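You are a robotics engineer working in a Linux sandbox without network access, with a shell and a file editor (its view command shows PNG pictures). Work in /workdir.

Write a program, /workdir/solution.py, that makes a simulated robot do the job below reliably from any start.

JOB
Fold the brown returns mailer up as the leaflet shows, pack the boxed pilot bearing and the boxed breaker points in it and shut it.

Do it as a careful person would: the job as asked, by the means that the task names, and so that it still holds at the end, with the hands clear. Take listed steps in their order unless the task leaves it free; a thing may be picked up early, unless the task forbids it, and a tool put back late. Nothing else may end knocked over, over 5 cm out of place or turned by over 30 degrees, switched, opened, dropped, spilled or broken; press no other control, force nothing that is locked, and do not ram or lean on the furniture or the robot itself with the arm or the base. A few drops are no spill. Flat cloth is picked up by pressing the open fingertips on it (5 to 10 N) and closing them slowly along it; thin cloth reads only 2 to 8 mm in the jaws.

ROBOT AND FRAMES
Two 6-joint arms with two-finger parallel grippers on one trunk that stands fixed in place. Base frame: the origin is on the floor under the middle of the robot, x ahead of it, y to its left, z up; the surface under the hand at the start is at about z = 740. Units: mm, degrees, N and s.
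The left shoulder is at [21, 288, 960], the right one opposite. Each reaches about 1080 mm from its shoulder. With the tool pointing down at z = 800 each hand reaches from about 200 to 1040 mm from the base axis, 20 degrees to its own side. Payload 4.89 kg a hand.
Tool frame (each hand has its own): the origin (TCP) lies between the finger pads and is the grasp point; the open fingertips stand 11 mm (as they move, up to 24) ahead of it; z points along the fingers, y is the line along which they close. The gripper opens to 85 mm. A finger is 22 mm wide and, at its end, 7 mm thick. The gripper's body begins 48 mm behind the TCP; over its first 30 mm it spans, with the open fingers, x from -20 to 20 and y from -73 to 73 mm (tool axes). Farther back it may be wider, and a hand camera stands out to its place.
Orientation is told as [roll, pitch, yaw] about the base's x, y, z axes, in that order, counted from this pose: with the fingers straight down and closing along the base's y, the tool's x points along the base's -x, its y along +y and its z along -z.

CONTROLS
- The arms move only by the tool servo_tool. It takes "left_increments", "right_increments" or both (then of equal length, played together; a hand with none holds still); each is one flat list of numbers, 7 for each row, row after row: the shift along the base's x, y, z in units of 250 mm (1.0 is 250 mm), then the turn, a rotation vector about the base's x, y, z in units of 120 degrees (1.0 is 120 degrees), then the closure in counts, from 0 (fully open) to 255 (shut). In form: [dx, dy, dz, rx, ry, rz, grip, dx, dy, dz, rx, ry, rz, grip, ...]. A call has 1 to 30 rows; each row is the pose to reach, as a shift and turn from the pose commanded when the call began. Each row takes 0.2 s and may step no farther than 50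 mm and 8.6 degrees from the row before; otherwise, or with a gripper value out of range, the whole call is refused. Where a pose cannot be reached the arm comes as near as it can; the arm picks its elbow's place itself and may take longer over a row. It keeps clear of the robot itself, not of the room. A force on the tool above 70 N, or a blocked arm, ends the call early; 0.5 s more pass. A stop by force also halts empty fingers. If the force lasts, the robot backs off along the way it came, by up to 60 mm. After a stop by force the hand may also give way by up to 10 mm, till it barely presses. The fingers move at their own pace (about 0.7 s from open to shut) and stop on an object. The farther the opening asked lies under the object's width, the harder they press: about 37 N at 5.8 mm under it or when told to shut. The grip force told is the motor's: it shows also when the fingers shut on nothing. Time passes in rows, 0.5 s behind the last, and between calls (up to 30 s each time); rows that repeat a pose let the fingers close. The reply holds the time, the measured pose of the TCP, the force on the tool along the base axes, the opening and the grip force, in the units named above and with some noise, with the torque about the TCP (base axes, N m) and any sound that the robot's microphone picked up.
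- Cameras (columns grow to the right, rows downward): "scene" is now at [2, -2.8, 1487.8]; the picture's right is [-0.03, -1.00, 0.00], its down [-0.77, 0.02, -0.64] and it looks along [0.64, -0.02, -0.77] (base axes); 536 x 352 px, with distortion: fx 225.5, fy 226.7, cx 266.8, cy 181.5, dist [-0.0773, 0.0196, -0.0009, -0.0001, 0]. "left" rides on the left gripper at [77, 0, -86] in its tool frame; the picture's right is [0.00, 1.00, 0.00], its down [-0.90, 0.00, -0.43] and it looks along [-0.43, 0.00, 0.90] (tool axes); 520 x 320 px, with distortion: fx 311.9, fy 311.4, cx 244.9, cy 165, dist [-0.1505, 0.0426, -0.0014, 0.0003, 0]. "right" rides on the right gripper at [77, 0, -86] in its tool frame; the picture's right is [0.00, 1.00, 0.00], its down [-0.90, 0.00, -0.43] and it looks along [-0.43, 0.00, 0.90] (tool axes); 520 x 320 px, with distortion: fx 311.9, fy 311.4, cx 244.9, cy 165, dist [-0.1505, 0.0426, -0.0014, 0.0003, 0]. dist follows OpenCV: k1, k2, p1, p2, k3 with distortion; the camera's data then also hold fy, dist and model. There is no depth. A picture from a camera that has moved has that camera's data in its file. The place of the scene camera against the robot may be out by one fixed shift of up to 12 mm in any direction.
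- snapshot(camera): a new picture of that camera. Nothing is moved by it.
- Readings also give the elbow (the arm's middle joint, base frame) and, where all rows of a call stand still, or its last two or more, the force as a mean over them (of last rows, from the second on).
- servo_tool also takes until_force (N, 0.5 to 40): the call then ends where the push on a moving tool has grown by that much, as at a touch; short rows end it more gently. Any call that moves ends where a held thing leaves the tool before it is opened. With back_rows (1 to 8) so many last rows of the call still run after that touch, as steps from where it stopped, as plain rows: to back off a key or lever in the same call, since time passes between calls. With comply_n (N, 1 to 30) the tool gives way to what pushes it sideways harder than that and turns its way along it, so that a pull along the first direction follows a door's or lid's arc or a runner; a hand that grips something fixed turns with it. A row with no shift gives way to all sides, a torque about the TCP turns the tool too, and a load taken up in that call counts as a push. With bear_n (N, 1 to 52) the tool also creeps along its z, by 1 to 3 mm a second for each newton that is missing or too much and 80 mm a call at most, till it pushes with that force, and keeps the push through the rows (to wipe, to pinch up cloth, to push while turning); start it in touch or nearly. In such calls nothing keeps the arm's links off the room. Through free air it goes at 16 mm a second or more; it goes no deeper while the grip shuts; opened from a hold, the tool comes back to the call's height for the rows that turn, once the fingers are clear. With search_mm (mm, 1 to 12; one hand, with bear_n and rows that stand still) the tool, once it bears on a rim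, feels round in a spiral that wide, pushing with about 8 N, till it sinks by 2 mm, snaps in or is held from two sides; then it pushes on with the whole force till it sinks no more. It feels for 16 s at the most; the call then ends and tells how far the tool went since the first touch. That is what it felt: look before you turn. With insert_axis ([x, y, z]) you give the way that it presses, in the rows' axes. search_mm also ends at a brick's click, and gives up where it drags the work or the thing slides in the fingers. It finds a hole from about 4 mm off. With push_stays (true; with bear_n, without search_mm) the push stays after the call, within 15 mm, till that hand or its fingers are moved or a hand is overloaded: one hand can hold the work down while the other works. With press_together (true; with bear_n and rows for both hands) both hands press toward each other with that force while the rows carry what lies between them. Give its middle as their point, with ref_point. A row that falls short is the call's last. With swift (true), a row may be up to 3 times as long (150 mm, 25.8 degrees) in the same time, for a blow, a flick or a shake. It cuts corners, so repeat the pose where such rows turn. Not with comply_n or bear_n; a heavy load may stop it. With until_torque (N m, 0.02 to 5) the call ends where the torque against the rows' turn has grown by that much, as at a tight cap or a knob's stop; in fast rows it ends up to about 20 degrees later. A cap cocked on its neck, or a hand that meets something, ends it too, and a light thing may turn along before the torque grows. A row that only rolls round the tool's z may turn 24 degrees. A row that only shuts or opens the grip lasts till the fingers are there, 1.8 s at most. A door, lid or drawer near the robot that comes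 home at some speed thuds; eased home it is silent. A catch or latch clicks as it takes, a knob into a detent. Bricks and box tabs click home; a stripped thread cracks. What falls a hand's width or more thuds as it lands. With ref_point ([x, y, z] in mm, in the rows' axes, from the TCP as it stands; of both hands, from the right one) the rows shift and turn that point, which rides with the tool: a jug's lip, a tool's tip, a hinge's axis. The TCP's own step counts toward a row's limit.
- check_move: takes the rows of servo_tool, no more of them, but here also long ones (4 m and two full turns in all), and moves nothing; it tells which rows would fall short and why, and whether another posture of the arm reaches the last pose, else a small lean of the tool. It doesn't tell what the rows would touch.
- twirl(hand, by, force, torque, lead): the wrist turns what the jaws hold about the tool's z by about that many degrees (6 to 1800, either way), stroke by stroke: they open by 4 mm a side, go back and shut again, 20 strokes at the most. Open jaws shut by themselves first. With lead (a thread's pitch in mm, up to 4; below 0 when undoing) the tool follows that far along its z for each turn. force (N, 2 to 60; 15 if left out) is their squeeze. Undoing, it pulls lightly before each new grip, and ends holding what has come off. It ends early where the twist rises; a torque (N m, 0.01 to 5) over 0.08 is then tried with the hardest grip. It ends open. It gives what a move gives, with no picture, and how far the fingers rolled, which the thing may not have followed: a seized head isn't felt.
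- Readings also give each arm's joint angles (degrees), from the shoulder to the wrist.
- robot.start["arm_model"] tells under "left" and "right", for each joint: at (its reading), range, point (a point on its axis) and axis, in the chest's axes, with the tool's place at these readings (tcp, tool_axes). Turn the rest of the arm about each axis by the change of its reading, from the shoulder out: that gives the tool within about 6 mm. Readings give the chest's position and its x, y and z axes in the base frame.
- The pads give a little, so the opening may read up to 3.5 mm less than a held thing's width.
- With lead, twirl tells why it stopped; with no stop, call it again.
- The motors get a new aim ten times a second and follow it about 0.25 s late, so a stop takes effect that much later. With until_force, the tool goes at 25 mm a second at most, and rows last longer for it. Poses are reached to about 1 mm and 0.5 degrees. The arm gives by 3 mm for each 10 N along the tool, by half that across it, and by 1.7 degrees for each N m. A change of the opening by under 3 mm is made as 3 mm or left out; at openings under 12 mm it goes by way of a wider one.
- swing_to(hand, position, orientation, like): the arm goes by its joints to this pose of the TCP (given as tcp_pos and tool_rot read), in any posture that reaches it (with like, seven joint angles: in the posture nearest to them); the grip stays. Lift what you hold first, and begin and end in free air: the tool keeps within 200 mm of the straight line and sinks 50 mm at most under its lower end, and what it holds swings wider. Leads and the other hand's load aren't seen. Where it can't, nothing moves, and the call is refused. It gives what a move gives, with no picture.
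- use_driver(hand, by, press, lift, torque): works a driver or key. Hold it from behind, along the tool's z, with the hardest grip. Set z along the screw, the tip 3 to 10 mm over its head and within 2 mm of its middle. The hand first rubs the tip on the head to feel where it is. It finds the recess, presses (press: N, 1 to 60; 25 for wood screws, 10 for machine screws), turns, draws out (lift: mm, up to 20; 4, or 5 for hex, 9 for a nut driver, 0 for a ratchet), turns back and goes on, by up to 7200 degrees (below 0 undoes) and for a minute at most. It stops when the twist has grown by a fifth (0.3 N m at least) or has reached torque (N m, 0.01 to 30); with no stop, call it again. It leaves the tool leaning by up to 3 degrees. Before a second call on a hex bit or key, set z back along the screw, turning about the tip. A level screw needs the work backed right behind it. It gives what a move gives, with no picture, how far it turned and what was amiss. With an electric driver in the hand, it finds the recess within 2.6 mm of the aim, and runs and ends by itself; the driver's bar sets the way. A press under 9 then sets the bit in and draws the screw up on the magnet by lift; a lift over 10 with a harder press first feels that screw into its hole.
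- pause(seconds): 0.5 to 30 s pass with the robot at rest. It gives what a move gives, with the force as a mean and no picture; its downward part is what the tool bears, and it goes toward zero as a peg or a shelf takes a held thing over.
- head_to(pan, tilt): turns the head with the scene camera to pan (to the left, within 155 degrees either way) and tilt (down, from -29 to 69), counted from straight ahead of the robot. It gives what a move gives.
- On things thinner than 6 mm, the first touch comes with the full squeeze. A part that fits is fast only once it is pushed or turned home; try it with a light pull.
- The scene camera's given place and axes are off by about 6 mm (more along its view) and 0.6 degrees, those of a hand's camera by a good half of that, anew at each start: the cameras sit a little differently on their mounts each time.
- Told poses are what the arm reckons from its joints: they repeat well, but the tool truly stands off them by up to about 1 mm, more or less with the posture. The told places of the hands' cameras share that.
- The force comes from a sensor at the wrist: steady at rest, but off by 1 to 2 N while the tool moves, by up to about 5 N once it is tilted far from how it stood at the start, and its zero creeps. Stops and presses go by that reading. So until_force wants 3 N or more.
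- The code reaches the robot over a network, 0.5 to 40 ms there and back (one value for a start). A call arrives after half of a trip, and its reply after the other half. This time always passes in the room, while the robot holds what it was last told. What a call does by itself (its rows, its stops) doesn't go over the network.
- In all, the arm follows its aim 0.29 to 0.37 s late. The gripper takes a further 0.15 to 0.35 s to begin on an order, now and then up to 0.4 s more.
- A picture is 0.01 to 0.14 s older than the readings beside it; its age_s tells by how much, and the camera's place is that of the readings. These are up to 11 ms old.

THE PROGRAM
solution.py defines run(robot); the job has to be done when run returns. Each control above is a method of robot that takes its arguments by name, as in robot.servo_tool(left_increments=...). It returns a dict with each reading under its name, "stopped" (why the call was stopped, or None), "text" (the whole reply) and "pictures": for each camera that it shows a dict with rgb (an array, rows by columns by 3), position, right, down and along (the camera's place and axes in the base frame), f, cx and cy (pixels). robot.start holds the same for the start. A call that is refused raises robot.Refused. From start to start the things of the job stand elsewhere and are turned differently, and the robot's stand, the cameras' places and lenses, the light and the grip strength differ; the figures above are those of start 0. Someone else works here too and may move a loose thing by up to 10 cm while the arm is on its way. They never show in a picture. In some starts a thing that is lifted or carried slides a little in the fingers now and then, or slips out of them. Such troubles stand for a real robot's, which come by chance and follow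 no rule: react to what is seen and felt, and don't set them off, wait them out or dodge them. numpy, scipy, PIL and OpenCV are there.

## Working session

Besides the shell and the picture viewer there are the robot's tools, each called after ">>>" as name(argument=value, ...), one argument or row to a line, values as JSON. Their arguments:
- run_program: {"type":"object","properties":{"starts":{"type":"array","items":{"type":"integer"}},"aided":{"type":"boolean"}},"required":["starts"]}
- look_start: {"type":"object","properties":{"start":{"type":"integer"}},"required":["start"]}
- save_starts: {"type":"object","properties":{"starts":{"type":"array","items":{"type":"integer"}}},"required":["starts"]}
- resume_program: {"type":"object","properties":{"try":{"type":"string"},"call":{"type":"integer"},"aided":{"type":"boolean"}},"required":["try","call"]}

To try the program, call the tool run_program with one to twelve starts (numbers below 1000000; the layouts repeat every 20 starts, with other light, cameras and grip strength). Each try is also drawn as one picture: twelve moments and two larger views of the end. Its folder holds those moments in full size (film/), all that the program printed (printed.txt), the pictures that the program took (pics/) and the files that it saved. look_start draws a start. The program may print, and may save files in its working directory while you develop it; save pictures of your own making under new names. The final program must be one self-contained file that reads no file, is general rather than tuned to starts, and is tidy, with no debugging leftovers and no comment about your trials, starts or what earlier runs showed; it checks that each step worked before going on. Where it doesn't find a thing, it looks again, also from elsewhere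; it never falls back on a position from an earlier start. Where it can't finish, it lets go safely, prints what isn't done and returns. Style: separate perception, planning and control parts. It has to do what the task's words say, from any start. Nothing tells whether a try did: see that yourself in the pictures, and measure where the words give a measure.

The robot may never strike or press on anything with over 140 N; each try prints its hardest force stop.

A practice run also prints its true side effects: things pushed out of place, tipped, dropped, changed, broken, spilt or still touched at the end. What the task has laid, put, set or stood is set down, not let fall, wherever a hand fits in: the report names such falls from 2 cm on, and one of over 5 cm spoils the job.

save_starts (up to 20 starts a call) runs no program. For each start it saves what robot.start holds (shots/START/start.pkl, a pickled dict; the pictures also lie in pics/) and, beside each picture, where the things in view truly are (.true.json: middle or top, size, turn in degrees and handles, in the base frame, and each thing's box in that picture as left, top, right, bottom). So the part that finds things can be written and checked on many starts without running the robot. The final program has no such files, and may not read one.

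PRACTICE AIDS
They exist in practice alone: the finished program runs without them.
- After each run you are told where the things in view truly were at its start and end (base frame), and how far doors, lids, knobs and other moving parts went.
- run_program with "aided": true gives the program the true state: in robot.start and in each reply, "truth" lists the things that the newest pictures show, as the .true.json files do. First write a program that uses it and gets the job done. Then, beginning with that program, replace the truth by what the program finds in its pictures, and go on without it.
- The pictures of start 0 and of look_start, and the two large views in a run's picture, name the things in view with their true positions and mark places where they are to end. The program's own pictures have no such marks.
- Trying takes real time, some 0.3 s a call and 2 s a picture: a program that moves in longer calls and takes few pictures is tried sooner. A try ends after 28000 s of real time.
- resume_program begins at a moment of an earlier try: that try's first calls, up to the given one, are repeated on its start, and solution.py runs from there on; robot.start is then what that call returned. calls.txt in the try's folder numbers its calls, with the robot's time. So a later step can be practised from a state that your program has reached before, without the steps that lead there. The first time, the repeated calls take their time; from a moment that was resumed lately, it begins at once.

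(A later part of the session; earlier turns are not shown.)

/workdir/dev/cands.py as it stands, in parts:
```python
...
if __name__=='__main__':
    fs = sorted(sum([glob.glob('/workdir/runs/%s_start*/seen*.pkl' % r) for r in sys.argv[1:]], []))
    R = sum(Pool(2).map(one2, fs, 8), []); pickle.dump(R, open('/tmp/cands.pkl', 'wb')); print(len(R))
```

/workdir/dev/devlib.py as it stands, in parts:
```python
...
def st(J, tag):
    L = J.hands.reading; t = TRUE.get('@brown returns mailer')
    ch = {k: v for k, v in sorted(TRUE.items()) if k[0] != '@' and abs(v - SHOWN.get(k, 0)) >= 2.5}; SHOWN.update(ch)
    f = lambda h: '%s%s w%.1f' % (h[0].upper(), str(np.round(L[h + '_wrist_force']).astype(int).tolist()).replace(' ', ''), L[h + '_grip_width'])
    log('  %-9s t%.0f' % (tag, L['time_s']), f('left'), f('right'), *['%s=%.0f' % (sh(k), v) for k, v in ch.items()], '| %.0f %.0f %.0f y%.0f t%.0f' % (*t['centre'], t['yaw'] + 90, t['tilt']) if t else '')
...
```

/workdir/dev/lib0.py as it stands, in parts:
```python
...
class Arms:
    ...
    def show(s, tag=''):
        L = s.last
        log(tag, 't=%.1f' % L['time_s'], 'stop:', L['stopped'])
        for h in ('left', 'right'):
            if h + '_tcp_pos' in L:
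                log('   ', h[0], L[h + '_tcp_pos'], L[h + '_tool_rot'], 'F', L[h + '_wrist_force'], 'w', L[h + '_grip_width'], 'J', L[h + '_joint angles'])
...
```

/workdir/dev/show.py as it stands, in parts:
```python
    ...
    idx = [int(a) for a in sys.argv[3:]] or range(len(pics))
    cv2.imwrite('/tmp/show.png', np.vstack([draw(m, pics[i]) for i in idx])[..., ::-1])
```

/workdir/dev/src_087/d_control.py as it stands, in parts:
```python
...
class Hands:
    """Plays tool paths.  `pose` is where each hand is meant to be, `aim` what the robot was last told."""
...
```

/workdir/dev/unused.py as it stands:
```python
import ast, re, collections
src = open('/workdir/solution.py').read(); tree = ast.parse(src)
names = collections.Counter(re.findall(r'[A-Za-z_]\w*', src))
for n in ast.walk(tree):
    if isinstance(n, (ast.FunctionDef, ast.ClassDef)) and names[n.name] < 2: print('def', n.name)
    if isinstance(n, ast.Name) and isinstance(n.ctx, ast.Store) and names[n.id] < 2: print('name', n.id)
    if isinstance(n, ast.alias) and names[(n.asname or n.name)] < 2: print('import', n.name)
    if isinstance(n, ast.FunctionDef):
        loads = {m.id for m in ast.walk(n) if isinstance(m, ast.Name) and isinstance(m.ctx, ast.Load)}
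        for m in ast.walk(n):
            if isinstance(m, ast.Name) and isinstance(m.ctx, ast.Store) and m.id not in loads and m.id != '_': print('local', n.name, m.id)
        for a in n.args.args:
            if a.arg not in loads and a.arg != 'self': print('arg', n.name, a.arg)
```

```bash
cd /workdir; cat > dev/ends.py <<'EOF'
import cv2,numpy as np,glob,sys
rows=[]
for d in sorted(glob.glob('/workdir/runs/%s_start*'%sys.argv[1])):
    L=sorted(glob.glob(d+'/pics/*_left.png')); a,b=cv2.imread(L[-2]),cv2.imread(L[-1])
    crop=lambda im: cv2.resize(im[im.shape[0]//2-115:im.shape[0]//2+115, im.shape[1]//2-125:im.shape[1]//2+105],(210,210))
    t=np.hstack([crop(a),crop(b)]); cv2.putText(t,d.split('start')[1],(3,15),0,.55,(255,255,255),2); rows.append(t)
rows+= [rows[0]*0]*(-len(rows)%3)
cv2.imwrite('/tmp/show.png',np.vstack([np.hstack(rows[i:i+3]) for i in range(0,len(rows),3)]))
EOF
python3 dev/ends.py 087
```

```text
(no output)
```

View /tmp/show.png

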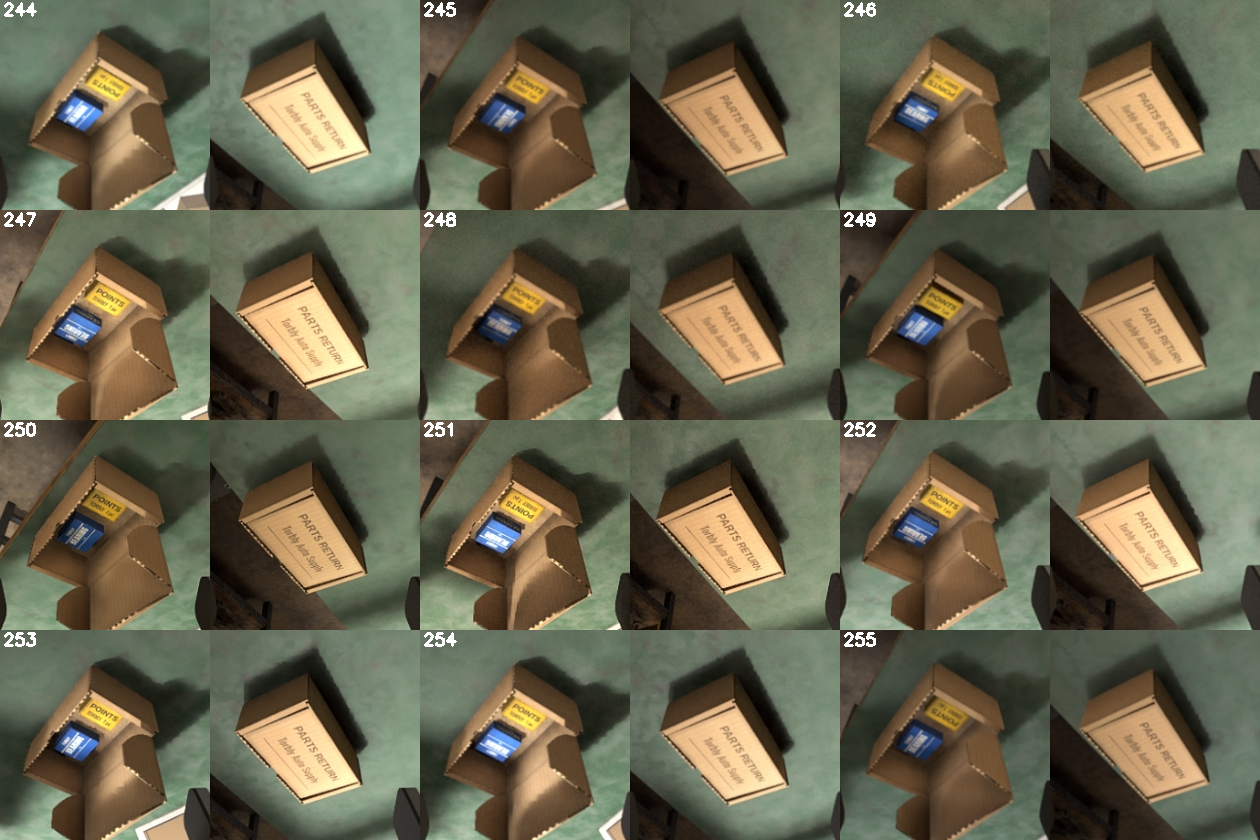

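```bash
cd /workdir && grep -n "class EdgeLift" -B2 -A42 src/c_plan.py; grep -n "def pin_pose" -A8 src/c_plan.py; grep -n "def front_grip" -B12 -A8 src/c_plan.py; cat > dev/moves.py <<'EOF'
_move = Hands.move
def _logged(H, paths, *a, **k):
    try: return _move(H, paths, *a, **k)
    finally: st(type('J', (), {'hands': H}), 'mv' + ''.join(h[0] for h in paths))
Hands.move = _logged
EOF
python3 dev/build.py dev stop=3 dev/moves.py
```

```text
121-
122-@dataclass(frozen=True)
123:class EdgeLift:
124-    """Raising a flat flap by the friction of one pad on its edge."""
125-
126-    outward: np.ndarray
127-    beside: Pose
128-    bite: Pose
129-    lift: list
130-    release: list
131-
132-
133-def edge_lift(mailer, name, length, along, camera_side, top, bite):
134-    def pose(radius, angle):
135-        return edge_pose(mailer, name, (radius, along), angle, camera_side)
136-
137-    rest = rest_angle(top)
138-    return EdgeLift(
139-        outward=mailer.folded({name: 0.0}).panel(name).axes[:, 0],
140-        beside=pose(length + 9, 0).moved(-1.0 * EZ),
141-        bite=pose(length - bite, 0).moved(-0.5 * EZ),
142-        lift=[pose(length - bite, angle) for angle in sweep(0, top, 5)],
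143-        release=[pose(length - bite * ramp(a, rest, top), a) for a in sweep(top, rest, 8)] + [pose(length + 8, rest)],
144-    )
145-
146-
147-def pin_pose(mailer, hand, point):
148-    """Open fingers on the flat card, one behind the other, the hand leaning to its own side."""
149-    away = SIDES[hand] * mailer.frame.axes[:, 1]
150-    axes = tool_axes(-EZ * cosd(22) - away * sind(22), away)
151-    return tip_pose(mailer.frame.at(*point, CARD), axes, 85.0, x=PAD_HALF)
152-
153-
154-def front_grip(mailer, hand, angle, opening=SHUT, slant=25.0):
155-    s = SIDES[hand]
156-    return grip_pose(mailer.folded({"front": angle}).panel("front"), (36, -s * 32), -s * slant, opening, -s)
157-
158-
159-def back_ear_grip(mailer, hand, wall, ear, opening=SHUT):
160-    s = SIDES[hand]
161-    panel = mailer.folded({"back": wall, hand + " back ear": ear}).panel(hand + " back ear")
162-    return grip_pose(panel, (22, -s * 32), -s * 52, opening, s)
163-
164-
165-def overfold_grip(mailer, hand, wall):
147:def pin_pose(mailer, hand, point):
148-    """Open fingers on the flat card, one behind the other, the hand leaning to its own side."""
149-    away = SIDES[hand] * mailer.frame.axes[:, 1]
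150-    axes = tool_axes(-EZ * cosd(22) - away * sind(22), away)
151-    return tip_pose(mailer.frame.at(*point, CARD), axes, 85.0, x=PAD_HALF)
152-
153-
154-def front_grip(mailer, hand, angle, opening=SHUT, slant=25.0):
155-    s = SIDES[hand]
142-        lift=[pose(length - bite, angle) for angle in sweep(0, top, 5)],
143-        release=[pose(length - bite * ramp(a, rest, top), a) for a in sweep(top, rest, 8)] + [pose(length + 8, rest)],
144-    )
145-
146-
147-def pin_pose(mailer, hand, point):
148-    """Open fingers on the flat card, one behind the other, the hand leaning to its own side."""
149-    away = SIDES[hand] * mailer.frame.axes[:, 1]
150-    axes = tool_axes(-EZ * cosd(22) - away * sind(22), away)
151-    return tip_pose(mailer.frame.at(*point, CARD), axes, 85.0, x=PAD_HALF)
152-
153-
154:def front_grip(mailer, hand, angle, opening=SHUT, slant=25.0):
155-    s = SIDES[hand]
156-    return grip_pose(mailer.folded({"front": angle}).panel("front"), (36, -s * 32), -s * slant, opening, -s)
157-
158-
159-def back_ear_grip(mailer, hand, wall, ear, opening=SHUT):
160-    s = SIDES[hand]
161-    panel = mailer.folded({"back": wall, hand + " back ear": ear}).panel(hand + " back ear")
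162-    return grip_pose(panel, (22, -s * 32), -s * 52, opening, s)
```

>>> run_program(
  starts=[247],
  aided=true,
)

```text
start 247: the program ran to its end; ended at 112 s after 81 calls; force stops 0; side effects: return box front is still touched; picture: runs/088_start247/film.png
truly, at the start (base frame, mm): brown returns mailer middle [607.0, 46.0, 741.0], turned -78.0 degrees; boxed pilot bearing middle [665.0, 317.0, 749.0], turned 128.0 degrees; brown returns mailer inside top [611.0, 47.0, 743.0], turned -78.0 degrees; boxed breaker points middle [635.0, -292.0, 749.0], turned -62.0 degrees; brown returns mailer left inner wall middle [568.0, 231.0, 741.0], turned to -0.0 degrees (shut 90.0, open 0.0); brown returns mailer left wall top middle [575.0, 198.0, 741.0], turned to -0.0 degrees (shut 90.0, open 0.0); brown returns mailer left outer wall middle [582.0, 164.0, 741.0], turned to -0.0 degrees (shut 90.0, open 0.0); brown returns mailer left back ear middle [665.0, 168.0, 741.0], turned to 0.0 degrees (shut 90.0, open 0.0); brown returns mailer left front ear middle [505.0, 135.0, 741.0], turned to -0.0 degrees (shut 90.0, open 0.0); brown returns mailer left lid wing middle [747.0, 178.0, 741.0], turned to 0.0 degrees (shut 90.0, open 0.0); brown returns mailer right inner wall middle [645.0, -138.0, 741.0], turned to -0.0 degrees (shut 90.0, open 0.0); brown returns mailer right wall top middle [638.0, -105.0, 741.0], turned to -0.0 degrees (shut 90.0, open 0.0); brown returns mailer right front ear middle [549.0, -75.0, 741.0], turned to -0.0 degrees (shut 90.0, open 0.0); brown returns mailer right outer wall middle [631.0, -71.0, 741.0], turned to -0.0 degrees (shut 90.0, open 0.0); brown returns mailer back wall middle [688.0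, 63.0, 741.0], turned to -0.0 degrees (shut 90.0, open 0.0); brown returns mailer front wall middle [526.0, 30.0, 741.0], turned to 0.0 degrees (shut 90.0, open 0.0)
truly, at the end (base frame, mm): brown returns mailer middle [619.0, 5.0, 741.0], turned -87.0 degrees; boxed pilot bearing middle [665.0, 317.0, 749.0], turned 128.0 degrees; brown returns mailer inside top [623.0, 5.0, 743.0], turned -87.0 degrees; brown returns mailer front wall middle [561.0, 2.0, 772.0], turned to 77.3 degrees (shut 90.0, open 0.0); brown returns mailer right front ear middle [566.0, -106.0, 771.0], turned to 0.1 degrees (shut 90.0, open 0.0); brown returns mailer right outer wall middle [625.0, -115.0, 742.0], turned to 0.2 degrees (shut 90.0, open 0.0); brown returns mailer left front ear middle [556.0, 109.0, 771.0], turned to 0.4 degrees (shut 90.0, open 0.0); brown returns mailer right wall top middle [627.0, -150.0, 742.0], turned to 0.2 degrees (shut 90.0, open 0.0); brown returns mailer left outer wall middle [613.0, 125.0, 742.0], turned to 0.5 degrees (shut 90.0, open 0.0); brown returns mailer left wall top middle [611.0, 159.0, 742.0], turned to 0.3 degrees (shut 90.0, open 0.0); brown returns mailer left back ear middle [695.0, 116.0, 742.0], turned to 0.4 degrees (shut 90.0, open 0.0); brown returns mailer back wall middle [702.0, 9.0, 742.0], turned to 0.0 degrees (shut 90.0, open 0.0); brown returns mailer right inner wall middle [628.0, -184.0, 742.0], turned to -0.0 degrees (shut 90.0, open 0.0); brown returns mailer right back ear middle [706.0, -99.0, 742.0], turned to 0.1 degrees (shut 90.0, open 0.0); brown returns mailer left inner wall middle [609.0, 193.0, 743.0], turned to -0.1 degrees (shut 90.0, open 0.0); brown returns mailer left lid wing middle [778.0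, 113.0, 742.0], turned to 0.0 degrees (shut 90.0, open 0.0)
truly, parts that move: brown returns mailer left inner wall turns from 90 (shut) to 0 (open) degrees: -0 at the start, -0.1 to -0 on the way, -0.1 at the end; brown returns mailer left wall top turns from 90 (shut) to 0 (open) degrees: -0 at the start, -0 to 0.6 on the way, 0.3 at the end; brown returns mailer left outer wall turns from 90 (shut) to 0 (open) degrees: -0 at the start, -0 to 0.9 on the way, 0.5 at the end; brown returns mailer left back ear turns from 90 (shut) to 0 (open) degrees: 0 at the start, 0 to 0.4 on the way, 0.4 at the end; brown returns mailer left front ear turns from 90 (shut) to 0 (open) degrees: -0 at the start, -0 to 0.4 on the way, 0.4 at the end; brown returns mailer left lid wing turns from 90 (shut) to 0 (open) degrees: 0 at the start, 0 to 0 on the way, 0 at the end; brown returns mailer right inner wall turns from 90 (shut) to 0 (open) degrees: -0 at the start, -0 to -0 on the way, -0 at the end; brown returns mailer right wall top turns from 90 (shut) to 0 (open) degrees: -0 at the start, -0 to 0.5 on the way, 0.2 at the end
Could not raise the front wall: the front wall was missed
The mailer is folded, packed and shut.
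```

```bash
cd /workdir && sed -n '/== 2/,$p' runs/088_start247/log.txt | cut -c1-170 | grep -v "share\|scan" | tail -70
```

```text
== 2 raise the front wall (call 20)
  mvlr      t33 L[0,1,0] w0.0 R[0,0,0] w0.0 | 607 46 741 y12 t0
  seen2 t0 607 46 y10.8 err -0.0 +0.4 -1.2
  mvlr      t35 L[-1,1,1] w0.0 R[-1,0,0] w0.0 | 607 46 741 y12 t0
  mvlr      t36 L[-2,1,9] w0.0 R[-1,0,7] w0.0 | 607 46 741 y12 t0
  pressed   t36 L[-2,1,9] w0.0 R[-1,0,7] w0.0 | 607 46 741 y12 t0
  seen3 t0 607 46 y10.7 err -0.0 +0.5 -1.3
  mvlr      t40 L[0,3,9] w0.0 R[-1,5,9] w0.0 | 612 3 741 y2 t0
  dragged   t40 L[0,3,9] w0.0 R[-1,5,9] w0.0 | 612 3 741 y2 t0
  mvlr      t41 L[0,0,0] w0.0 R[0,0,0] w0.0 | 612 3 741 y2 t0
  mvlr      t42 L[0,0,0] w0.0 R[-1,1,0] w0.0 | 612 3 741 y2 t0
  seen4 t0 612 3 y1.2 err +0.1 +0.2 -0.8
  mvlr      t44 L[0,0,1] w85.0 R[0,0,0] w59.7 | 612 3 741 y2 t0
  mvl       t46 L[-6,2,32] w85.4 R[0,1,0] w59.7 | 612 3 741 y2 t0
  seen5 t0 610 1 y1.6 err -2.1 -1.7 -0.4
  mvr       t48 L[-6,1,32] w85.4 R[-1,1,0] w59.7 | 612 3 741 y2 t0
  mvr       t50 L[-6,2,32] w85.4 R[0,0,3] w59.7 | 612 3 741 y2 t0
  mvr       t52 L[-3,1,31] w85.4 R[-9,-1,2] w60.8 | 612 3 741 y2 t0
  bite 4.3  t52 L[-3,1,31] w85.4 R[-9,-1,2] w60.8 | 612 3 741 y2 t0
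  mvr       t53 L[-2,1,30] w86.2 R[-12,-2,2] w61.2 | 614 3 741 y3 t0
  bite 1.5  t53 L[-2,1,30] w86.2 R[-12,-2,2] w61.2 | 614 3 741 y3 t0
  mvr       t54 L[-1,2,30] w86.2 R[-14,-4,3] w61.6 | 615 3 741 y3 t0
  bite -0.3 t54 L[-1,2,30] w86.2 R[-14,-4,3] w61.6 | 615 3 741 y3 t0
  mvr       t59 L[0,2,31] w86.2 R[-1,0,1] w59.7 | 616 3 741 y3 t0
  lifted    t59 L[0,2,31] w86.2 R[-1,0,1] w59.7 | 616 3 741 y3 t0
  mvr       t61 L[0,2,31] w86.2 R[0,1,0] w59.7 | 616 3 741 y3 t0
  mvr       t62 L[-1,2,30] w86.2 R[-1,0,0] w59.7 | 616 3 741 y3 t0
  mvr       t63 L[-1,2,31] w86.2 R[-2,0,0] w49.5 | 616 3 741 y3 t0
  mvr       t66 L[-1,2,31] w86.2 R[-2,2,0] w49.5 | 616 3 741 y3 t0
  mvr       t67 L[-1,2,31] w86.2 R[-2,1,0] w0.0 | 616 3 741 y3 t0
PRINT Could not raise the front wall: the front wall was missed
  TROUBLE the front wall was missed t67 L[-1,2,31] w86.2 R[-2,1,0] w0.0 | 616 3 741 y3 t0
  mvl       t69 L[1,0,0] w85.0 R[-2,1,0] w0.0 | 615 5 742 y3 t0
  mvl       t71 L[1,0,0] w85.0 R[-2,1,0] w0.0 | 615 5 742 y3 t0
  mvl       t73 L[0,1,0] w85.0 R[0,1,0] w0.0 | 615 5 742 y3 t0
  mvr       t76 L[0,1,0] w85.0 R[0,1,0] w14.0 | 615 5 742 y3 t0
  mvr       t78 L[0,0,0] w85.0 R[-1,1,0] w14.0 | 615 5 742 y3 t0
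  mvr       t80 L[1,0,0] w85.0 R[-1,1,0] w84.6 | 615 5 742 y3 t0
  seen6 t0 615 5 y2.3 err -0.2 -0.2 -0.7 front=0/0
  mvlr      t82 L[0,0,0] w0.0 R[-1,1,0] w0.0 | 615 5 742 y3 t0
  seen7 t0 615 5 y2.1 err +0.2 +0.5 -0.9 front=0/0
  mvlr      t84 L[0,1,1] w85.0 R[-1,1,0] w59.7 | 615 5 742 y3 t0
  mvl       t86 L[-7,2,32] w85.4 R[-1,1,-1] w59.7 | 615 5 741 y3 t0
  seen8 t0 613 4 y2.4 err -2.3 -1.4 -0.6 front=0/0
  mvr       t88 L[-6,2,33] w85.4 R[0,0,1] w59.7 | 615 5 741 y3 t0
  mvr       t90 L[-6,2,32] w85.4 R[0,0,2] w59.7 | 615 5 741 y3 t0
  mvr       t92 L[-4,1,31] w85.4 R[-10,0,2] w60.8 | 616 5 741 y3 t0
  bite 4.1  t92 L[-4,1,31] w85.4 R[-10,0,2] w60.8 | 616 5 741 y3 t0
  mvr       t93 L[-2,2,31] w86.2 R[-13,-4,3] w61.2 | 618 6 741 y4 t0
  bite 1.0  t93 L[-2,2,31] w86.2 R[-13,-4,3] w61.2 | 618 6 741 y4 t0
  mvr       t94 L[-1,2,31] w86.2 R[-13,-4,3] w61.2 | 618 6 741 y4 t0
  bite 1.2  t94 L[-1,2,31] w86.2 R[-13,-4,3] w61.2 | 618 6 741 y4 t0
  mvr       t95 L[-1,2,31] w86.2 R[-14,-1,3] w61.6 | 618 6 741 y4 t0
  mvr       t99 L[6,1,28] w86.2 R[-13,1,-3] w61.2 front=69 | 620 6 741 y4 t0
  lifted    t99 L[6,1,28] w86.2 R[-13,1,-3] w61.2 | 620 6 741 y4 t0
  mvr       t101 L[0,2,30] w86.2 R[0,0,0] w59.7 front=33 | 620 6 741 y4 t0
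  mvr       t102 L[0,2,30] w86.2 R[-1,1,0] w59.7 | 620 6 741 y4 t0
  mvr       t104 L[-1,2,30] w86.2 R[0,1,0] w49.5 | 620 6 741 y4 t0
  mvr       t107 L[0,2,30] w86.2 R[-2,0,1] w49.5 | 620 6 741 y4 t0
  mvr       t109 L[-1,2,30] w86.2 R[3,2,4] w3.1 front=46 | 620 6 741 y4 t0
  holding   t109 L[-1,2,30] w86.2 R[3,2,4] w3.1 | 620 6 741 y4 t0
  mvl       t110 L[0,0,0] w85.0 R[1,1,5] w3.1 | 619 5 742 y4 t0
  mvr       t112 L[0,0,0] w85.0 R[2,4,8] w3.1 front=77 | 619 5 741 y3 t0
PRINT The mailer is folded, packed and shut.
```

```bash
cd /workdir && cp dev/final_087.py solution.py && cmp dev/final_087.py solution.py && diff -r src dev/src_087 && wc -l solution.py && python3 -c "import ast;ast.parse(open('solution.py').read())" && awk 'length>120' solution.py; python3 dev/unused.py; grep -n -i -E "truth|open\(|pickle|imwrite|save|start [0-9]|trial|debug|stop=" solution.py
```

```text
1855 solution.py
local search_mailer row
local search_mailer row
```

```bash
cd /workdir && cat src/e_job.py
```

```text
from c_plan import *  # dev
# ======================================================================================
# The job, step by step
# ======================================================================================

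ATTEMPTS = 5
DOUBLE_WALL = 9.4  # what the jaws read on a rolled side
EDGE_STIFFNESS = 1.4  # N for each mm that a pad bites on a flap's edge


class Job:
    """The state of the job and its steps.

    `mailer` is the mailer as last seen.  `holder` is the hand on its front wall, which grips it as at `held`.
    `cargo` gives, for a hand that carries a part, the pose in which it took the part and the part's width.
    `taken_half` is the half of the box in which the part packed last lies.
    """

    def __init__(self, robot):
        self.hands = Hands(robot)
        self.eyes = Eyes(robot, self.hands)
        self.mailer = Mailer(Frame.flat(600, 0, TABLE, 0))
        self.springy = set()
        self.holder = self.held = self.table = None
        self.boxes, self.cargo, self.taken_half = {}, {}, None
        self.failures = 0

    def steps(self):
        return [
            ("find the mailer and the parts", self.survey),
            ("make room", self.make_room),
            ("raise the front wall", self.raise_front),
            ("raise the back wall", self.raise_back),
            ("fold the left ears in", lambda: self.fold_ears("left")),
            ("fold the right ears in", lambda: self.fold_ears("right")),
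            ("roll the right side in", lambda: self.roll_side("right")),
            ("roll the left side in", lambda: self.roll_side("left")),
            *[(f"pack the {part.name}", lambda part=part: self.pack(part)) for part in PARTS],
            ("fold the right wing in", lambda: self.fold_wing("right")),
            ("fold the left wing in", lambda: self.fold_wing("left")),
            ("fold the tuck flap over", self.fold_tuck),
            ("tuck the lid in", self.shut_lid),
        ]

    def run(self):
        steps = self.steps()
        for index, (name, step) in enumerate(steps):
            if checkpoint(self, index, name): continue  # dev
            if not self.attempt(name, step):
                self.withdraw("left", "right")
                print("Not done:", "; ".join(name for name, _ in steps[index:]))
                return
        print("The mailer is folded, packed and shut.")

    def attempt(self, name, step):
        for self.failures in range(ATTEMPTS):
            try:
                if self.failures and self.table:
                    self.look(*self.free)
                step()
                return True
            except (Trouble, self.hands.robot.Refused) as trouble:
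                print(f"Could not {name}: {trouble}")
                st(self, 'TROUBLE %s' % trouble)  # dev
                self.withdraw(*self.free)
        return False

    @property
    def free(self):
        return [hand for hand in SIDES if hand != self.holder]

    # ---- looking -----------------------------------------------------------------------

    def look(self, *cameras, shapes=()):
        """Bring the mailer up to date from the scene camera and these; `shapes` are others that it may have."""
        pictures = self.eyes.take("scene", *cameras)
        found = locate_mailer(self.mailer, pictures, sorted(self.springy), shapes)
        if found is None:
            log('  NOT FOUND'); seen(self, pictures)  # dev
            self.withdraw(*self.free)
            pictures = self.eyes.take("scene", *self.free)
            found = locate_mailer(self.mailer, pictures, sorted(self.springy), shapes, shift=204.0, swing=90.0)
            self.mailer = found or self.mailer
            raise Trouble("the mailer had to be sought")
        self.mailer = found
        seen(self, pictures)  # dev
        return pictures

    def watch(self, *hands, shapes=(), bearing=FRONT_CORNER):
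        self.hands.move({hand: [watch_pose(self.mailer, hand, bearing)] for hand in hands}, settle=1)
        return self.look(*hands, shapes=shapes)

    def sprung(self, name, top):
        """The shapes to reckon with for a crease that may have been bent before."""
        return bends(name, range(0, top + 1, 5)) if name in self.springy else ()

    def note(self, angles, springy=True):
        """Record where creases should now stand, and whether they are free to spring about."""
        self.mailer = self.mailer.folded(angles)
        self.springy = self.springy | set(angles) if springy else self.springy - set(angles)

    def seek(self, part, pictures):
        for picture in pictures:
            box = find_part(part, picture, self.mailer)
            if box:
                seen_part(part, box, picture)  # dev
                return box
        return None

    def find(self, part):
        """Find a part on the table: with the scene camera, or else from over either side."""
        box = self.seek(part, self.eyes.take("scene"))
        for x, distance in ((640, 470), (720, 420), (540, 420)):
            if box is None:
                views = {h: [view_pose(vec(x, s * 340, TABLE), -EX, 25, distance)] for h, s in SIDES.items()}
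                self.hands.move(views, settle=1)
                box = self.seek(part, self.eyes.take("left", "right", "scene"))
        expect(box, f"the {part.name} is not to be seen")
        return box

    # ---- holding -----------------------------------------------------------------------

    def gripping(self, hand, thickness=CARD):
        return abs(self.hands.width(hand) - thickness) < 1.5 + 0.05 * thickness

    def locked(self, side):
        return self.mailer.angle(side + " inner") > 80

    def hold(self, hand, angle):
        """Have this hand hold the front wall at `angle`, taking it over from the other one if need be."""
        hands = self.hands
        if self.holder and not self.gripping(self.holder):
            self.let_go()
        if self.holder == OTHER[hand]:
            self.bend_front(85)
            grip = front_grip(self.mailer, hand, 85, 30)
            hands.go(hand, grip.backed(60).moved(30 * EZ), grip.backed(45))
            hands.enter(hand, grip)
            hands.jaws(SHUT, hand)
            expect(self.gripping(hand), "the front wall was missed")
            self.let_go()
            self.take_front(hand, 85)
        elif self.holder is None:
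            self.watch("left", "right", shapes=self.sprung("front", 95))
            self.grip_front(hand, np.clip(self.mailer.angle("front") + 12, 50, 90))
        self.bend_front(angle)

    def grip_front(self, hand, angle):
        grip = front_grip(self.mailer, hand, angle, 50)
        self.hands.go(hand, grip.backed(40).moved(30 * EZ), grip.backed(40))
        self.hands.enter(hand, grip)
        self.hands.jaws(SHUT, hand)
        expect(self.gripping(hand), "the front wall was missed")
        self.take_front(hand, angle)

    def grip_side(self, hand):
        grip = side_grip(self.mailer, hand, 30)
        self.hands.go(hand, grip.backed(60).moved(30 * EZ), grip.backed(45))
        self.hands.enter(hand, grip)
        self.hands.jaws(SHUT, hand)
        expect(self.gripping(hand, DOUBLE_WALL), "the side wall was missed")

    def take_front(self, hand, angle):
        self.holder, self.held = hand, self.mailer
        self.note({"front": angle}, springy=False)
        st(self, 'holding')  # dev

    def bend_front(self, angle):
        if abs(angle - self.mailer.angle("front")) > 1:
            angles = sweep(self.mailer.angle("front"), angle, 7)
            self.hands.go(self.holder, *[front_grip(self.held, self.holder, a) for a in angles])
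            self.note({"front": angle}, springy=False)

    def carry(self, x):
        """Slide the mailer by its front wall to lie straight, `x` ahead of the robot."""
        goal = self.mailer.placed(x, 0, 0)
        if not self.mailer.frame.near(goal.frame, 10, 3):
            grip = self.mailer.frame.local(self.held.frame.origin)
            self.held = goal.placed(*goal.frame.place(grip)[:2], self.held.frame.yaw - self.mailer.frame.yaw)
            self.mailer = goal
            self.hands.go(self.holder, front_grip(self.held, self.holder, goal.angle("front")), step=12, twist=4)
            expect(self.gripping(self.holder), "the front wall slipped out")

    def let_go(self):
        if self.holder:
            hand, self.holder = self.holder, None
            self.hands.jaws(26, hand)
            self.hands.go(hand, self.hands.pose[hand].backed(65))
            if not any(map(self.locked, SIDES)):
                self.note({"front": 45})

    def pin(self):
        """Pin the mailer to the table by its right wall.  The fingertips creep there, so each step pins anew."""
        pin = rim_pin(self.mailer, "right")
        self.hands.go("right", pin.backed(110), pin.backed(60), pin.moved(15 * EZ))
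        self.hands.go("right", pin.moved(-19 * EZ), step=10, settle=1)
        st(self, 'pinned')  # dev
        self.check_pin()

    def check_pin(self):
        expect(self.hands.force("right")[2] > 15, "the side wall is not under the fingertips")

    def unpin(self):
        """Lift both hands off the pinned mailer."""
        hands, pin = self.hands, rim_pin(self.mailer, "right")
        hands.move({"left": [hands.pose["left"].moved(80 * EZ)], "right": [pin.moved(10 * EZ), pin.backed(80)]})

    def withdraw(self, *hands):
        """Open these hands and take them straight back and up, whatever they were doing."""
        for hand in hands:
            try:
                if hand == self.holder:
                    self.let_go()
                if hand in self.cargo:
                    self.put_back(hand)
                pose = self.hands.pose[hand]
                if pose.position[2] < TABLE + 260:
                    pose = pose.opened(min(85.0, self.hands.width(hand) + 14))
                    self.hands.go(hand, pose, pose, pose.backed(30), step=10)
                    pose = pose.backed(80)
                    self.hands.go(hand, pose, pose.moved(max(0, TABLE + 260 - pose.position[2]) * EZ))
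                self.hands.go(hand, watch_pose(self.mailer, hand))
            except (Trouble, self.hands.robot.Refused) as trouble:
                print(f"The {hand} hand was held up: {trouble}")

    # ---- getting ready -----------------------------------------------------------------

    def survey(self):
        """Find the flat mailer, and calibrate the cameras on it."""
        self.eyes.mounts.update({camera: np.zeros(6) for camera in CAMERAS})
        self.eyes.table = None
        first = self.eyes.take("scene", *(SIDES if self.failures else ()))
        before = fit_mailer(search_mailer(self.mailer, first, 240.0, 180.0), first[:1])
        expect(agreement(before, first[:1]) > 0.2, "the mailer is not to be seen")
        self.mailer, pictures = before, []
        for views in zip(*[survey_poses(before, hand) for hand in SIDES]):
            self.hands.move({hand: [view] for hand, view in zip(SIDES, views)}, settle=2)
            pictures += self.eyes.take(*SIDES)
        scene = self.eyes.take("scene")
        expect(fit_mailer(before, scene).frame.near(before.frame, 4, 1.5), "the mailer was moved")
        self.mailer = calibrate(before, pictures, scene[0])
        seen(self, pictures + scene); log('      mounts', {k: v.round(1).tolist() for k, v in self.eyes.mounts.items()})  # dev
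        expect(all(agreement(self.mailer, [picture]) > 0.6 for picture in pictures + scene), "the views do not agree")
        self.table = self.eyes.table = map_table(scene[0], self.mailer)
        self.boxes = {part: self.seek(part, scene + pictures) or self.find(part) for part in PARTS}
        log('      table', self.table.front, self.table.back, stations(self.table))  # dev

    def make_room(self):
        """Set any part that lies in the way of the folding aside."""
        hands, area = self.hands, work_area(self.mailer, self.table)

        def in_the_way(part):
            return area[tuple(grid_cell(self.boxes[part].frame.origin))] < 45

        for part in filter(in_the_way, PARTS):
            others = [box for other, box in self.boxes.items() if other is not part]
            spot = parking_spot(self.boxes[part], area, self.table, others)
            expect(spot is not None, "there is no room")
            hand, box = self.pick(part)
            down = hands.pose[hand].moved((spot - box.frame.origin) * [1, 1, 0])
            hands.go(hand, hands.pose[hand].moved(18 * EZ), down.moved(18 * EZ), step=20)
            self.set_down(hand, down, 16)
            hands.go(hand, hands.pose[hand].backed(130), settle=1)
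            self.boxes[part] = self.seek(part, self.eyes.take(hand)) or self.find(part)
            expect(not in_the_way(part), f"the {part.name} is still in the way")

    def straighten(self):
        """Slide the flat mailer under two fingertips to where it is folded."""
        hands, x = self.hands, stations(self.table)[0]
        for _ in range(9):
            aimed = self.mailer
            hands.move({hand: [drag_pose(aimed, hand, 80)] for hand in SIDES}, settle=1)
            self.look("left", "right")
            if self.mailer.frame.near(aimed.placed(x, 0, 0).frame, 15, 5):
                return
            if self.mailer.frame.near(aimed.frame, 30, 15):
                hands.move({hand: [drag_pose(self.mailer, hand, 8)] for hand in SIDES})
                hands.move({hand: [drag_pose(self.mailer, hand, -4)] for hand in SIDES}, step=6, settle=1)
                st(self, 'pressed')  # dev
                pressed = self.mailer
                self.look("left", "right")
                if self.mailer.frame.near(pressed.frame, 15, 8):
                    self.mailer, stroke = drag_stroke(pressed, x)
                    paths = {hand: [drag_pose(mailer, hand, -4) for mailer in stroke] for hand in SIDES}
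                    hands.move(paths, step=14, settle=1, until_force=40.0)
                    st(self, 'dragged')  # dev
                hands.move({hand: [hands.pose[hand].backed(30)] for hand in SIDES})
        raise Trouble("the mailer does not come straight")

    # ---- folding -----------------------------------------------------------------------

    def lift_edge(self, hand, lift, push):
        """Press a pad against a flat flap's edge with `push` newtons, and raise the flap by it."""
        hands, deeper = self.hands, 0.0
        hands.go(hand, lift.beside.moved(20 * EZ))
        hands.go(hand, lift.beside, step=8, settle=2)
        idle = hands.force(hand)
        hands.go(hand, lift.bite, step=5, settle=2)
        for _ in range(3):
            missing = push - (hands.force(hand) - idle) @ lift.outward
            st(self, 'bite %.1f' % missing)  # dev
            if -2.5 < missing < 0.5:
                break
            deeper = np.clip(deeper + missing / EDGE_STIFFNESS, -4.0, 7.0)
            hands.go(hand, lift.bite.moved(-deeper * lift.outward), step=5, settle=2)
        expect(missing < push / 2, "the pad found no hold on the edge")
< truncated lines 307-366 >
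....carry(stations(self.table)[1])
        hands.go("left", plan().beside.moved(110 * EZ), settle=1)
        self.look("left", shapes=self.sprung(ear, 60))
        if self.mailer.angle(ear) < 25:
            self.lift_edge("left", plan(), 9.5 + 1.5 * self.failures)
            self.note({ear: 35})
        mailer = self.mailer
        closing = [back_ear_grip(mailer, "left", 0, *values) for values in ((52, 40), (56, 26), (60, 10))]
        hands.go("left", hands.pose["left"].backed(15), closing[0].backed(45))
        hands.go("left", closing[0].backed(15), closing[1].backed(6), closing[2], step=8)
        hands.jaws(SHUT, "left")
        st(self, 'ear grip')  # dev
        expect(self.gripping("left"), "the back ear was missed")
        hands.go("left", *[back_ear_grip(mailer, "left", a, 60 * (1 - ramp(a, 10, 90))) for a in sweep(0, 96, 6)])
        st(self, 'wall up')  # dev
        self.note({"back": 96, ear: 0})
        self.bend_front(60)
        self.let_go()
        hands.go("right", hands.pose["right"].moved(vec(0, -130, 30)), watch_pose(mailer, "right"))
        expect(self.gripping("left"), "the back ear slipped out")

    def fold_ears(self, side):
        hands = self.hands
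        self.hold(OTHER[side], 75)
        self.carry(stations(self.table)[2])
        self.watch(side)
        for wall in ("back", "front"):
            push, leave = ear_push(self.mailer, side, wall)
            hands.go(side, push[0].moved(vec(0, SIDES[side] * 40, 40)), push[0])
            hands.go(side, *push[1:], step=14, settle=6)
            st(self, wall + ' ear')  # dev
            hands.go(side, *leave, step=25)
            self.note({f"{side} {wall} ear": 86}, springy=False)
        self.nudge_back(side)
        pictures = self.watch(side, bearing=REAR_CORNER)
        for ear in (side + " back ear", side + " front ear"):
            expect(best_shape(self.mailer, bends(ear, (20, 0, -25)), pictures).angle(ear) > 50, f"the {ear} sticks out")

    def nudge_back(self, hand):
        """Nudge the back wall upright: its ears stand too high for the side flaps while it leans."""
        hands, nudge = self.hands, wall_nudge(self.mailer, hand)
        hands.go(hand, nudge[0].moved(vec(0, SIDES[hand] * 30, 30)), *nudge[:2])
        hands.go(hand, nudge[2], step=8, settle=1)
        hands.go(hand, *nudge[3:], step=20)
        self.note({"back": 92})
        hands.go(hand, hands.pose[hand].moved(vec(0, SIDES[hand] * 20, 90)))

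    def roll_side(self, side):
        hands, clicks = self.hands, self.hands.clicks
        if self.holder != OTHER[side] or self.failures:
            self.hold(OTHER[side], 90)
            self.watch(side, shapes=side_shapes(side) if self.failures else ())
        if self.mailer.angle("back") < 85:
            self.nudge_back(side)
            self.watch(side, bearing=REAR_CORNER)
        if not self.locked(side):
            self.double_side(side)
        for along in (0, -22, 15):
            rim = rim_pose(self.mailer, side, along)
            hands.go(side, rim.moved(14 * EZ), settle=2)
            hands.go(side, rim.moved(-11 * EZ), step=4, settle=2)
            st(self, 'rim')  # dev
            hands.go(side, rim.moved(14 * EZ))
            if hands.clicks > clicks:
                break
        hands.go(side, rim.moved(70 * EZ), rim.moved(vec(-40, SIDES[side] * 50, 130)))
        if hands.clicks == clicks:
            self.watch(side, shapes=side_shapes(side))
            expect(self.locked(side), "the tabs did not catch")
        walls = ("front", "back", *[f"{side} {name}" for name in ("front ear", "back ear", "outer", "top", "inner")])
        self.note(dict.fromkeys(walls, 90), springy=False)

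    def double_side(self, side):
        """Roll a side flap over the ears and squeeze it double."""
        hands, roll = self.hands, side_roll(self.mailer, side)
        if self.mailer.angle(side + " top") < 40:
            self.raise_side(side, roll)
            approach = roll.spread
        else:
            hands.go(side, *roll.gather[:2])
            approach = roll.gather[2:]
        self.note(side_shape(side, 50, 53, 30))
        hands.go(side, *approach, *roll.astride, step=6, twist=5)
        st(self, 'astride')  # dev
        hands.go(side, *roll.squeeze, settle=4)
        st(self, 'squeezed')  # dev
        doubled = self.gripping(side, DOUBLE_WALL)
        hands.go(side, *roll.leave)
        expect(doubled, "the side did not fold double")
        self.note(side_shape(side, 90, 90, 90))

    def raise_side(self, side, roll):
        """Tip the mailer to get a finger under a side flap, and push the flap up and over."""
        hands, holder = self.hands, OTHER[side]
        wall, tip = (90, 7) if self.locked(holder) else (60, 10)
        hands.move({holder: [front_grip(tipped(self.held, side, tip), holder, wall)], side: roll.beside}, step=30)
        hands.go(side, *roll.under, step=15)
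        st(self, 'under')  # dev
        hands.move({holder: [front_grip(self.held, holder, max(wall, 80))], side: roll.start}, step=10)
        hands.move({holder: [front_grip(self.held, holder, 90)], side: roll.over})
        self.note({"front": 90}, springy=False)
        self.note(side_shape(side, 48, 25, 0))
        st(self, 'over')  # dev

    # ---- packing -----------------------------------------------------------------------

    def close_in(self, part, hand):
        """Bring the open jaws just over a part, following it if it is moved; returns its place."""
        hands, box = self.hands, self.boxes[part]
        for _ in range(5):
            hover = part_grip(box, hand).opened(85.0).backed(120)
            high = max(0.0, hands.pose[hand].position[2] - hover.position[2])
            hands.go(hand, hover.moved(min(high, 140) * EZ), hover, settle=1)
            aimed, box = box, self.seek(part, self.eyes.take(hand))
            if box is None:
                hands.go(hand, hover.backed(140))
                box = self.find(part)
            elif box.frame.near(aimed.frame, 25, 360):
                hands.go(hand, part_grip(box, hand).backed(box.size[2] + 12), settle=1)
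                close = self.seek(part, self.eyes.take(hand))
                if close and close.frame.near(box.frame, 7, 12, 90):
                    return box
        raise Trouble(f"the {part.name} does not stay in view")

    def pick(self, part):
        """Grip a part where it lies, with the hand on its side; returns that hand and the part's place."""
        hands, hand = self.hands, "left" if self.boxes[part].frame.origin[1] > 0 else "right"
        self.boxes[part] = box = self.close_in(part, hand)
        hands.enter(hand, part_grip(box, hand))
        hands.jaws(SHUT, hand)
        st(self, 'picked')  # dev
        expect(self.gripping(hand, box.size[1] - 1), f"the {part.name} was missed")
        self.cargo[hand] = hands.pose[hand], box.size[1]
        return hand, box

    def carrying(self, hand):
        return self.gripping(hand, self.cargo[hand][1] - 1)

    def set_down(self, hand, pose, play):
        """Lower the carried part to `pose`, or till it bears, and open the jaws by `play`."""
        hands = self.hands
        expect(self.carrying(hand), "the part slipped out")
        hands.feel(hand, pose, 5.0)
        st(self, 'down')  # dev
        hands.go(hand, hands.pose[hand].opened(self.cargo.pop(hand)[1] + play), settle=3)
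        hands.go(hand, hands.pose[hand].backed(25), step=12)

    def put_back(self, hand):
        """Return the carried part, if it is still in the jaws, to where it was taken from."""
        if self.carrying(hand):
            pose, taken = self.hands.pose[hand], self.cargo[hand][0]
            high = pose.backed(max(0.0, TABLE + 130 - pose.position[2]))
            self.hands.go(hand, high, taken.backed(high.position[2] - taken.position[2]), taken.backed(25), step=25)
            self.set_down(hand, taken, 16)
        self.cargo.pop(hand, None)

    def pack(self, part):
        self.let_go()
        self.watch("left", "right")
        box = self.peek(part, "left") if self.failures else None
        if box is None:
            self.boxes[part] = self.find(part)
            box = self.peek(part, self.put_in(part))
        expect(box, f"the {part.name} is not in the box")
        half = "left" if self.mailer.frame.local(box.frame.origin)[1] > 0 else "right"
        if stowing_shift(self.mailer, box, alone=not self.taken_half).any():
            self.slide_part(half, box)
            box = self.peek(part, half)
            expect(box and not stowing_shift(self.mailer, box).any(), f"the {part.name} lies in the lid's way")
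        self.taken_half = half

    def peek(self, part, hand):
        """Look into the box; returns the part's place if it lies there."""
        self.hands.go(hand, peek_pose(self.mailer, hand), settle=1)
        box = self.seek(part, self.look(hand)[::-1])
        self.hands.go(hand, watch_pose(self.mailer, hand))
        return box if box and self.mailer.outside(box.frame.origin) < -8 else None

    def put_in(self, part):
        hands = self.hands
        hand, box = self.pick(part)
        side, width = self.taken_half or hand, box.size[1]
        rest = part_rest(self.mailer, side, width)
        gate = Pose(self.mailer.frame.at(-25, SIDES[hand] * 230, 115), rest.axes, SHUT)
        hands.go(hand, hands.pose[hand].backed(60), gate, step=30, settle=1)
        expect(self.carrying(hand), "the part slipped out")
        self.look(OTHER[hand])
        rest = part_rest(self.mailer, side, width)
        hands.go(hand, rest.backed(95).moved(-20 * self.mailer.frame.axes[:, 0]), rest.backed(82), step=30)
        hands.enter(hand, rest.backed(37))
        self.set_down(hand, rest, 7)
        hands.go(hand, rest.opened(width + 7).backed(110), step=15)
        hands.go(hand, hands.pose[hand].moved(vec(-40, 0, 40)))
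        return hand

    def slide_part(self, hand, box):
        """Slide a part within the box under the shut fingertips, while the other hand holds the box."""
        hands, top = self.hands, part_top(self.mailer, box)
        shift = stowing_shift(self.mailer, box, alone=not self.taken_half)
        self.grip_side(OTHER[hand])
        hands.go(hand, top.backed(130), top.backed(50), settle=1)
        expect(not hands.feel(hand, top.backed(-12), 4.0), "the fingertips found no part")
        pressed = hands.pose[hand].moved(-2 * EZ)
        hands.go(hand, pressed, pressed.moved(1.3 * shift), step=3, settle=1)
        st(self, 'slid')  # dev
        hands.go(hand, hands.pose[hand].backed(130))
        self.withdraw(OTHER[hand])

    # ---- shutting ----------------------------------------------------------------------

    def fold_wing(self, side):
        hands, holder, wing = self.hands, OTHER[side], side + " wing"
        self.grip_side(holder)
        push, leave = wing_push(self.mailer, side)
        hands.go(side, push[0].moved(vec(-60, SIDES[side] * 50, 60)), push[0])
        hands.go(side, *push[1:], step=14, settle=5)
        st(self, 'wing')  # dev
        hands.go(side, *leave, step=25)
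        self.note({wing: 86})
        hands.jaws(28, holder)
        hands.move({holder: [hands.pose[holder].backed(70)], side: [hands.pose[side].moved(vec(-40, 0, 40))]})
        pictures = self.watch("left", "right")
        expect(best_shape(self.mailer, bends(wing, (30, 0)), pictures).angle(wing) > 50, f"the {wing} sticks out")

    def fold_tuck(self):
        """Fold the tuck flap well over, swinging the lid backward to keep the hand high."""
        hands, mailer = self.hands, self.mailer
        if mailer.angle("tuck") < 30:
            self.pin()
            grip = tuck_grip(mailer, "left", 0, 0, 36)
            hands.go("left", grip.backed(110), grip.backed(60))
            hands.go("left", grip, step=10)
            hands.jaws(SHUT, "left")
            expect(self.gripping("left"), "the tuck flap was missed")
            hands.go("left", *[tuck_grip(mailer, "left", -40 * a / 112, a) for a in sweep(0, 112, 10)])
            self.note({"tuck": 55, "lid": -2})
            st(self, 'tuck')  # dev
            hands.go("left", *[tuck_grip(mailer, "left", -40 + 45 * s, 112 - 57 * s) for s in sweep(0, 1, 0.15)])
            hands.jaws(40, "left")
            hands.go("left", hands.pose["left"].backed(55))
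            self.unpin()
        self.watch("left", "right", shapes=bends("tuck", (15, 0)))
        expect(self.mailer.angle("tuck") > 30, "the tuck flap sprang back")

    def shut_lid(self):
        """Tuck the lid in and press it home."""
        hands = self.hands
        if self.failures:
            self.watch("left", "right", shapes=bends("lid", range(0, 91, 5)))
        self.pin()
        home = lid_home(self.mailer, "left")
        if self.mailer.angle("lid") < 65:
            self.lower_lid()
        else:
            hands.go("left", home[0].moved(110 * EZ), home[0].moved(20 * EZ))
        self.note(dict.fromkeys(("lid", "tuck", "left wing", "right wing"), 90), springy=False)
        for pose in home:
            hands.go("left", pose, step=8, twist=4, settle=1)
            st(self, 'home')  # dev
            if np.linalg.norm(hands.force("left")) > 25:
                break
        hands.wait(6)
        hands.go("left", hands.pose["left"].moved(15 * EZ), step=4)
        self.unpin()
        self.watch("left", "right", shapes=bends("lid", range(0, 86, 5)), bearing=REAR_CORNER)
        expect(self.mailer.angle("lid") > 84, "the lid did not stay shut")

    def lower_lid(self):
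        """Take the ridge of lid and tuck flap between the jaws, and steer the flap in behind the front wall."""
        hands, (push, clasp) = self.hands, lid_catch(self.mailer, "left")
        hands.go("left", push[0].moved(85 * EZ), push[0].moved(30 * EZ))
        hands.go("left", push[0], step=10)
        for pose in push[1:]:
            hands.go("left", pose, step=4, twist=3)
            self.check_pin()
        # The jaws lag behind the arm, and would come down past the flap's edge if they closed on the way.
        hands.jaws(clasp[0].opening, "left")
        st(self, 'closed')  # dev
        hands.go("left", *clasp, step=4, twist=3, settle=1)
        self.note({"tuck": 60, "lid": 25})
        st(self, 'caught')  # dev
        self.check_pin()
        courses = (lid_steer(self.mailer, "left", extra) for extra in (0, 8, 14))
        expect(any(map(self.steer_tuck, courses)), "the tuck flap is stuck")

    def steer_tuck(self, poses):
        """Lower the pinched ridge; False, and back at the first pose, if the tuck flap lands on the rim."""
        for index, pose in enumerate(poses):
            self.hands.go("left", pose, step=8, twist=4, settle=1)
            st(self, 'steer')  # dev
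            if np.linalg.norm(self.hands.force("left")) > 12:
                self.hands.go("left", *poses[index::-1], step=8, twist=4)
                return False
        return True


def run(robot):
    robot = Counted(robot)  # dev
    Job(robot).run()
```

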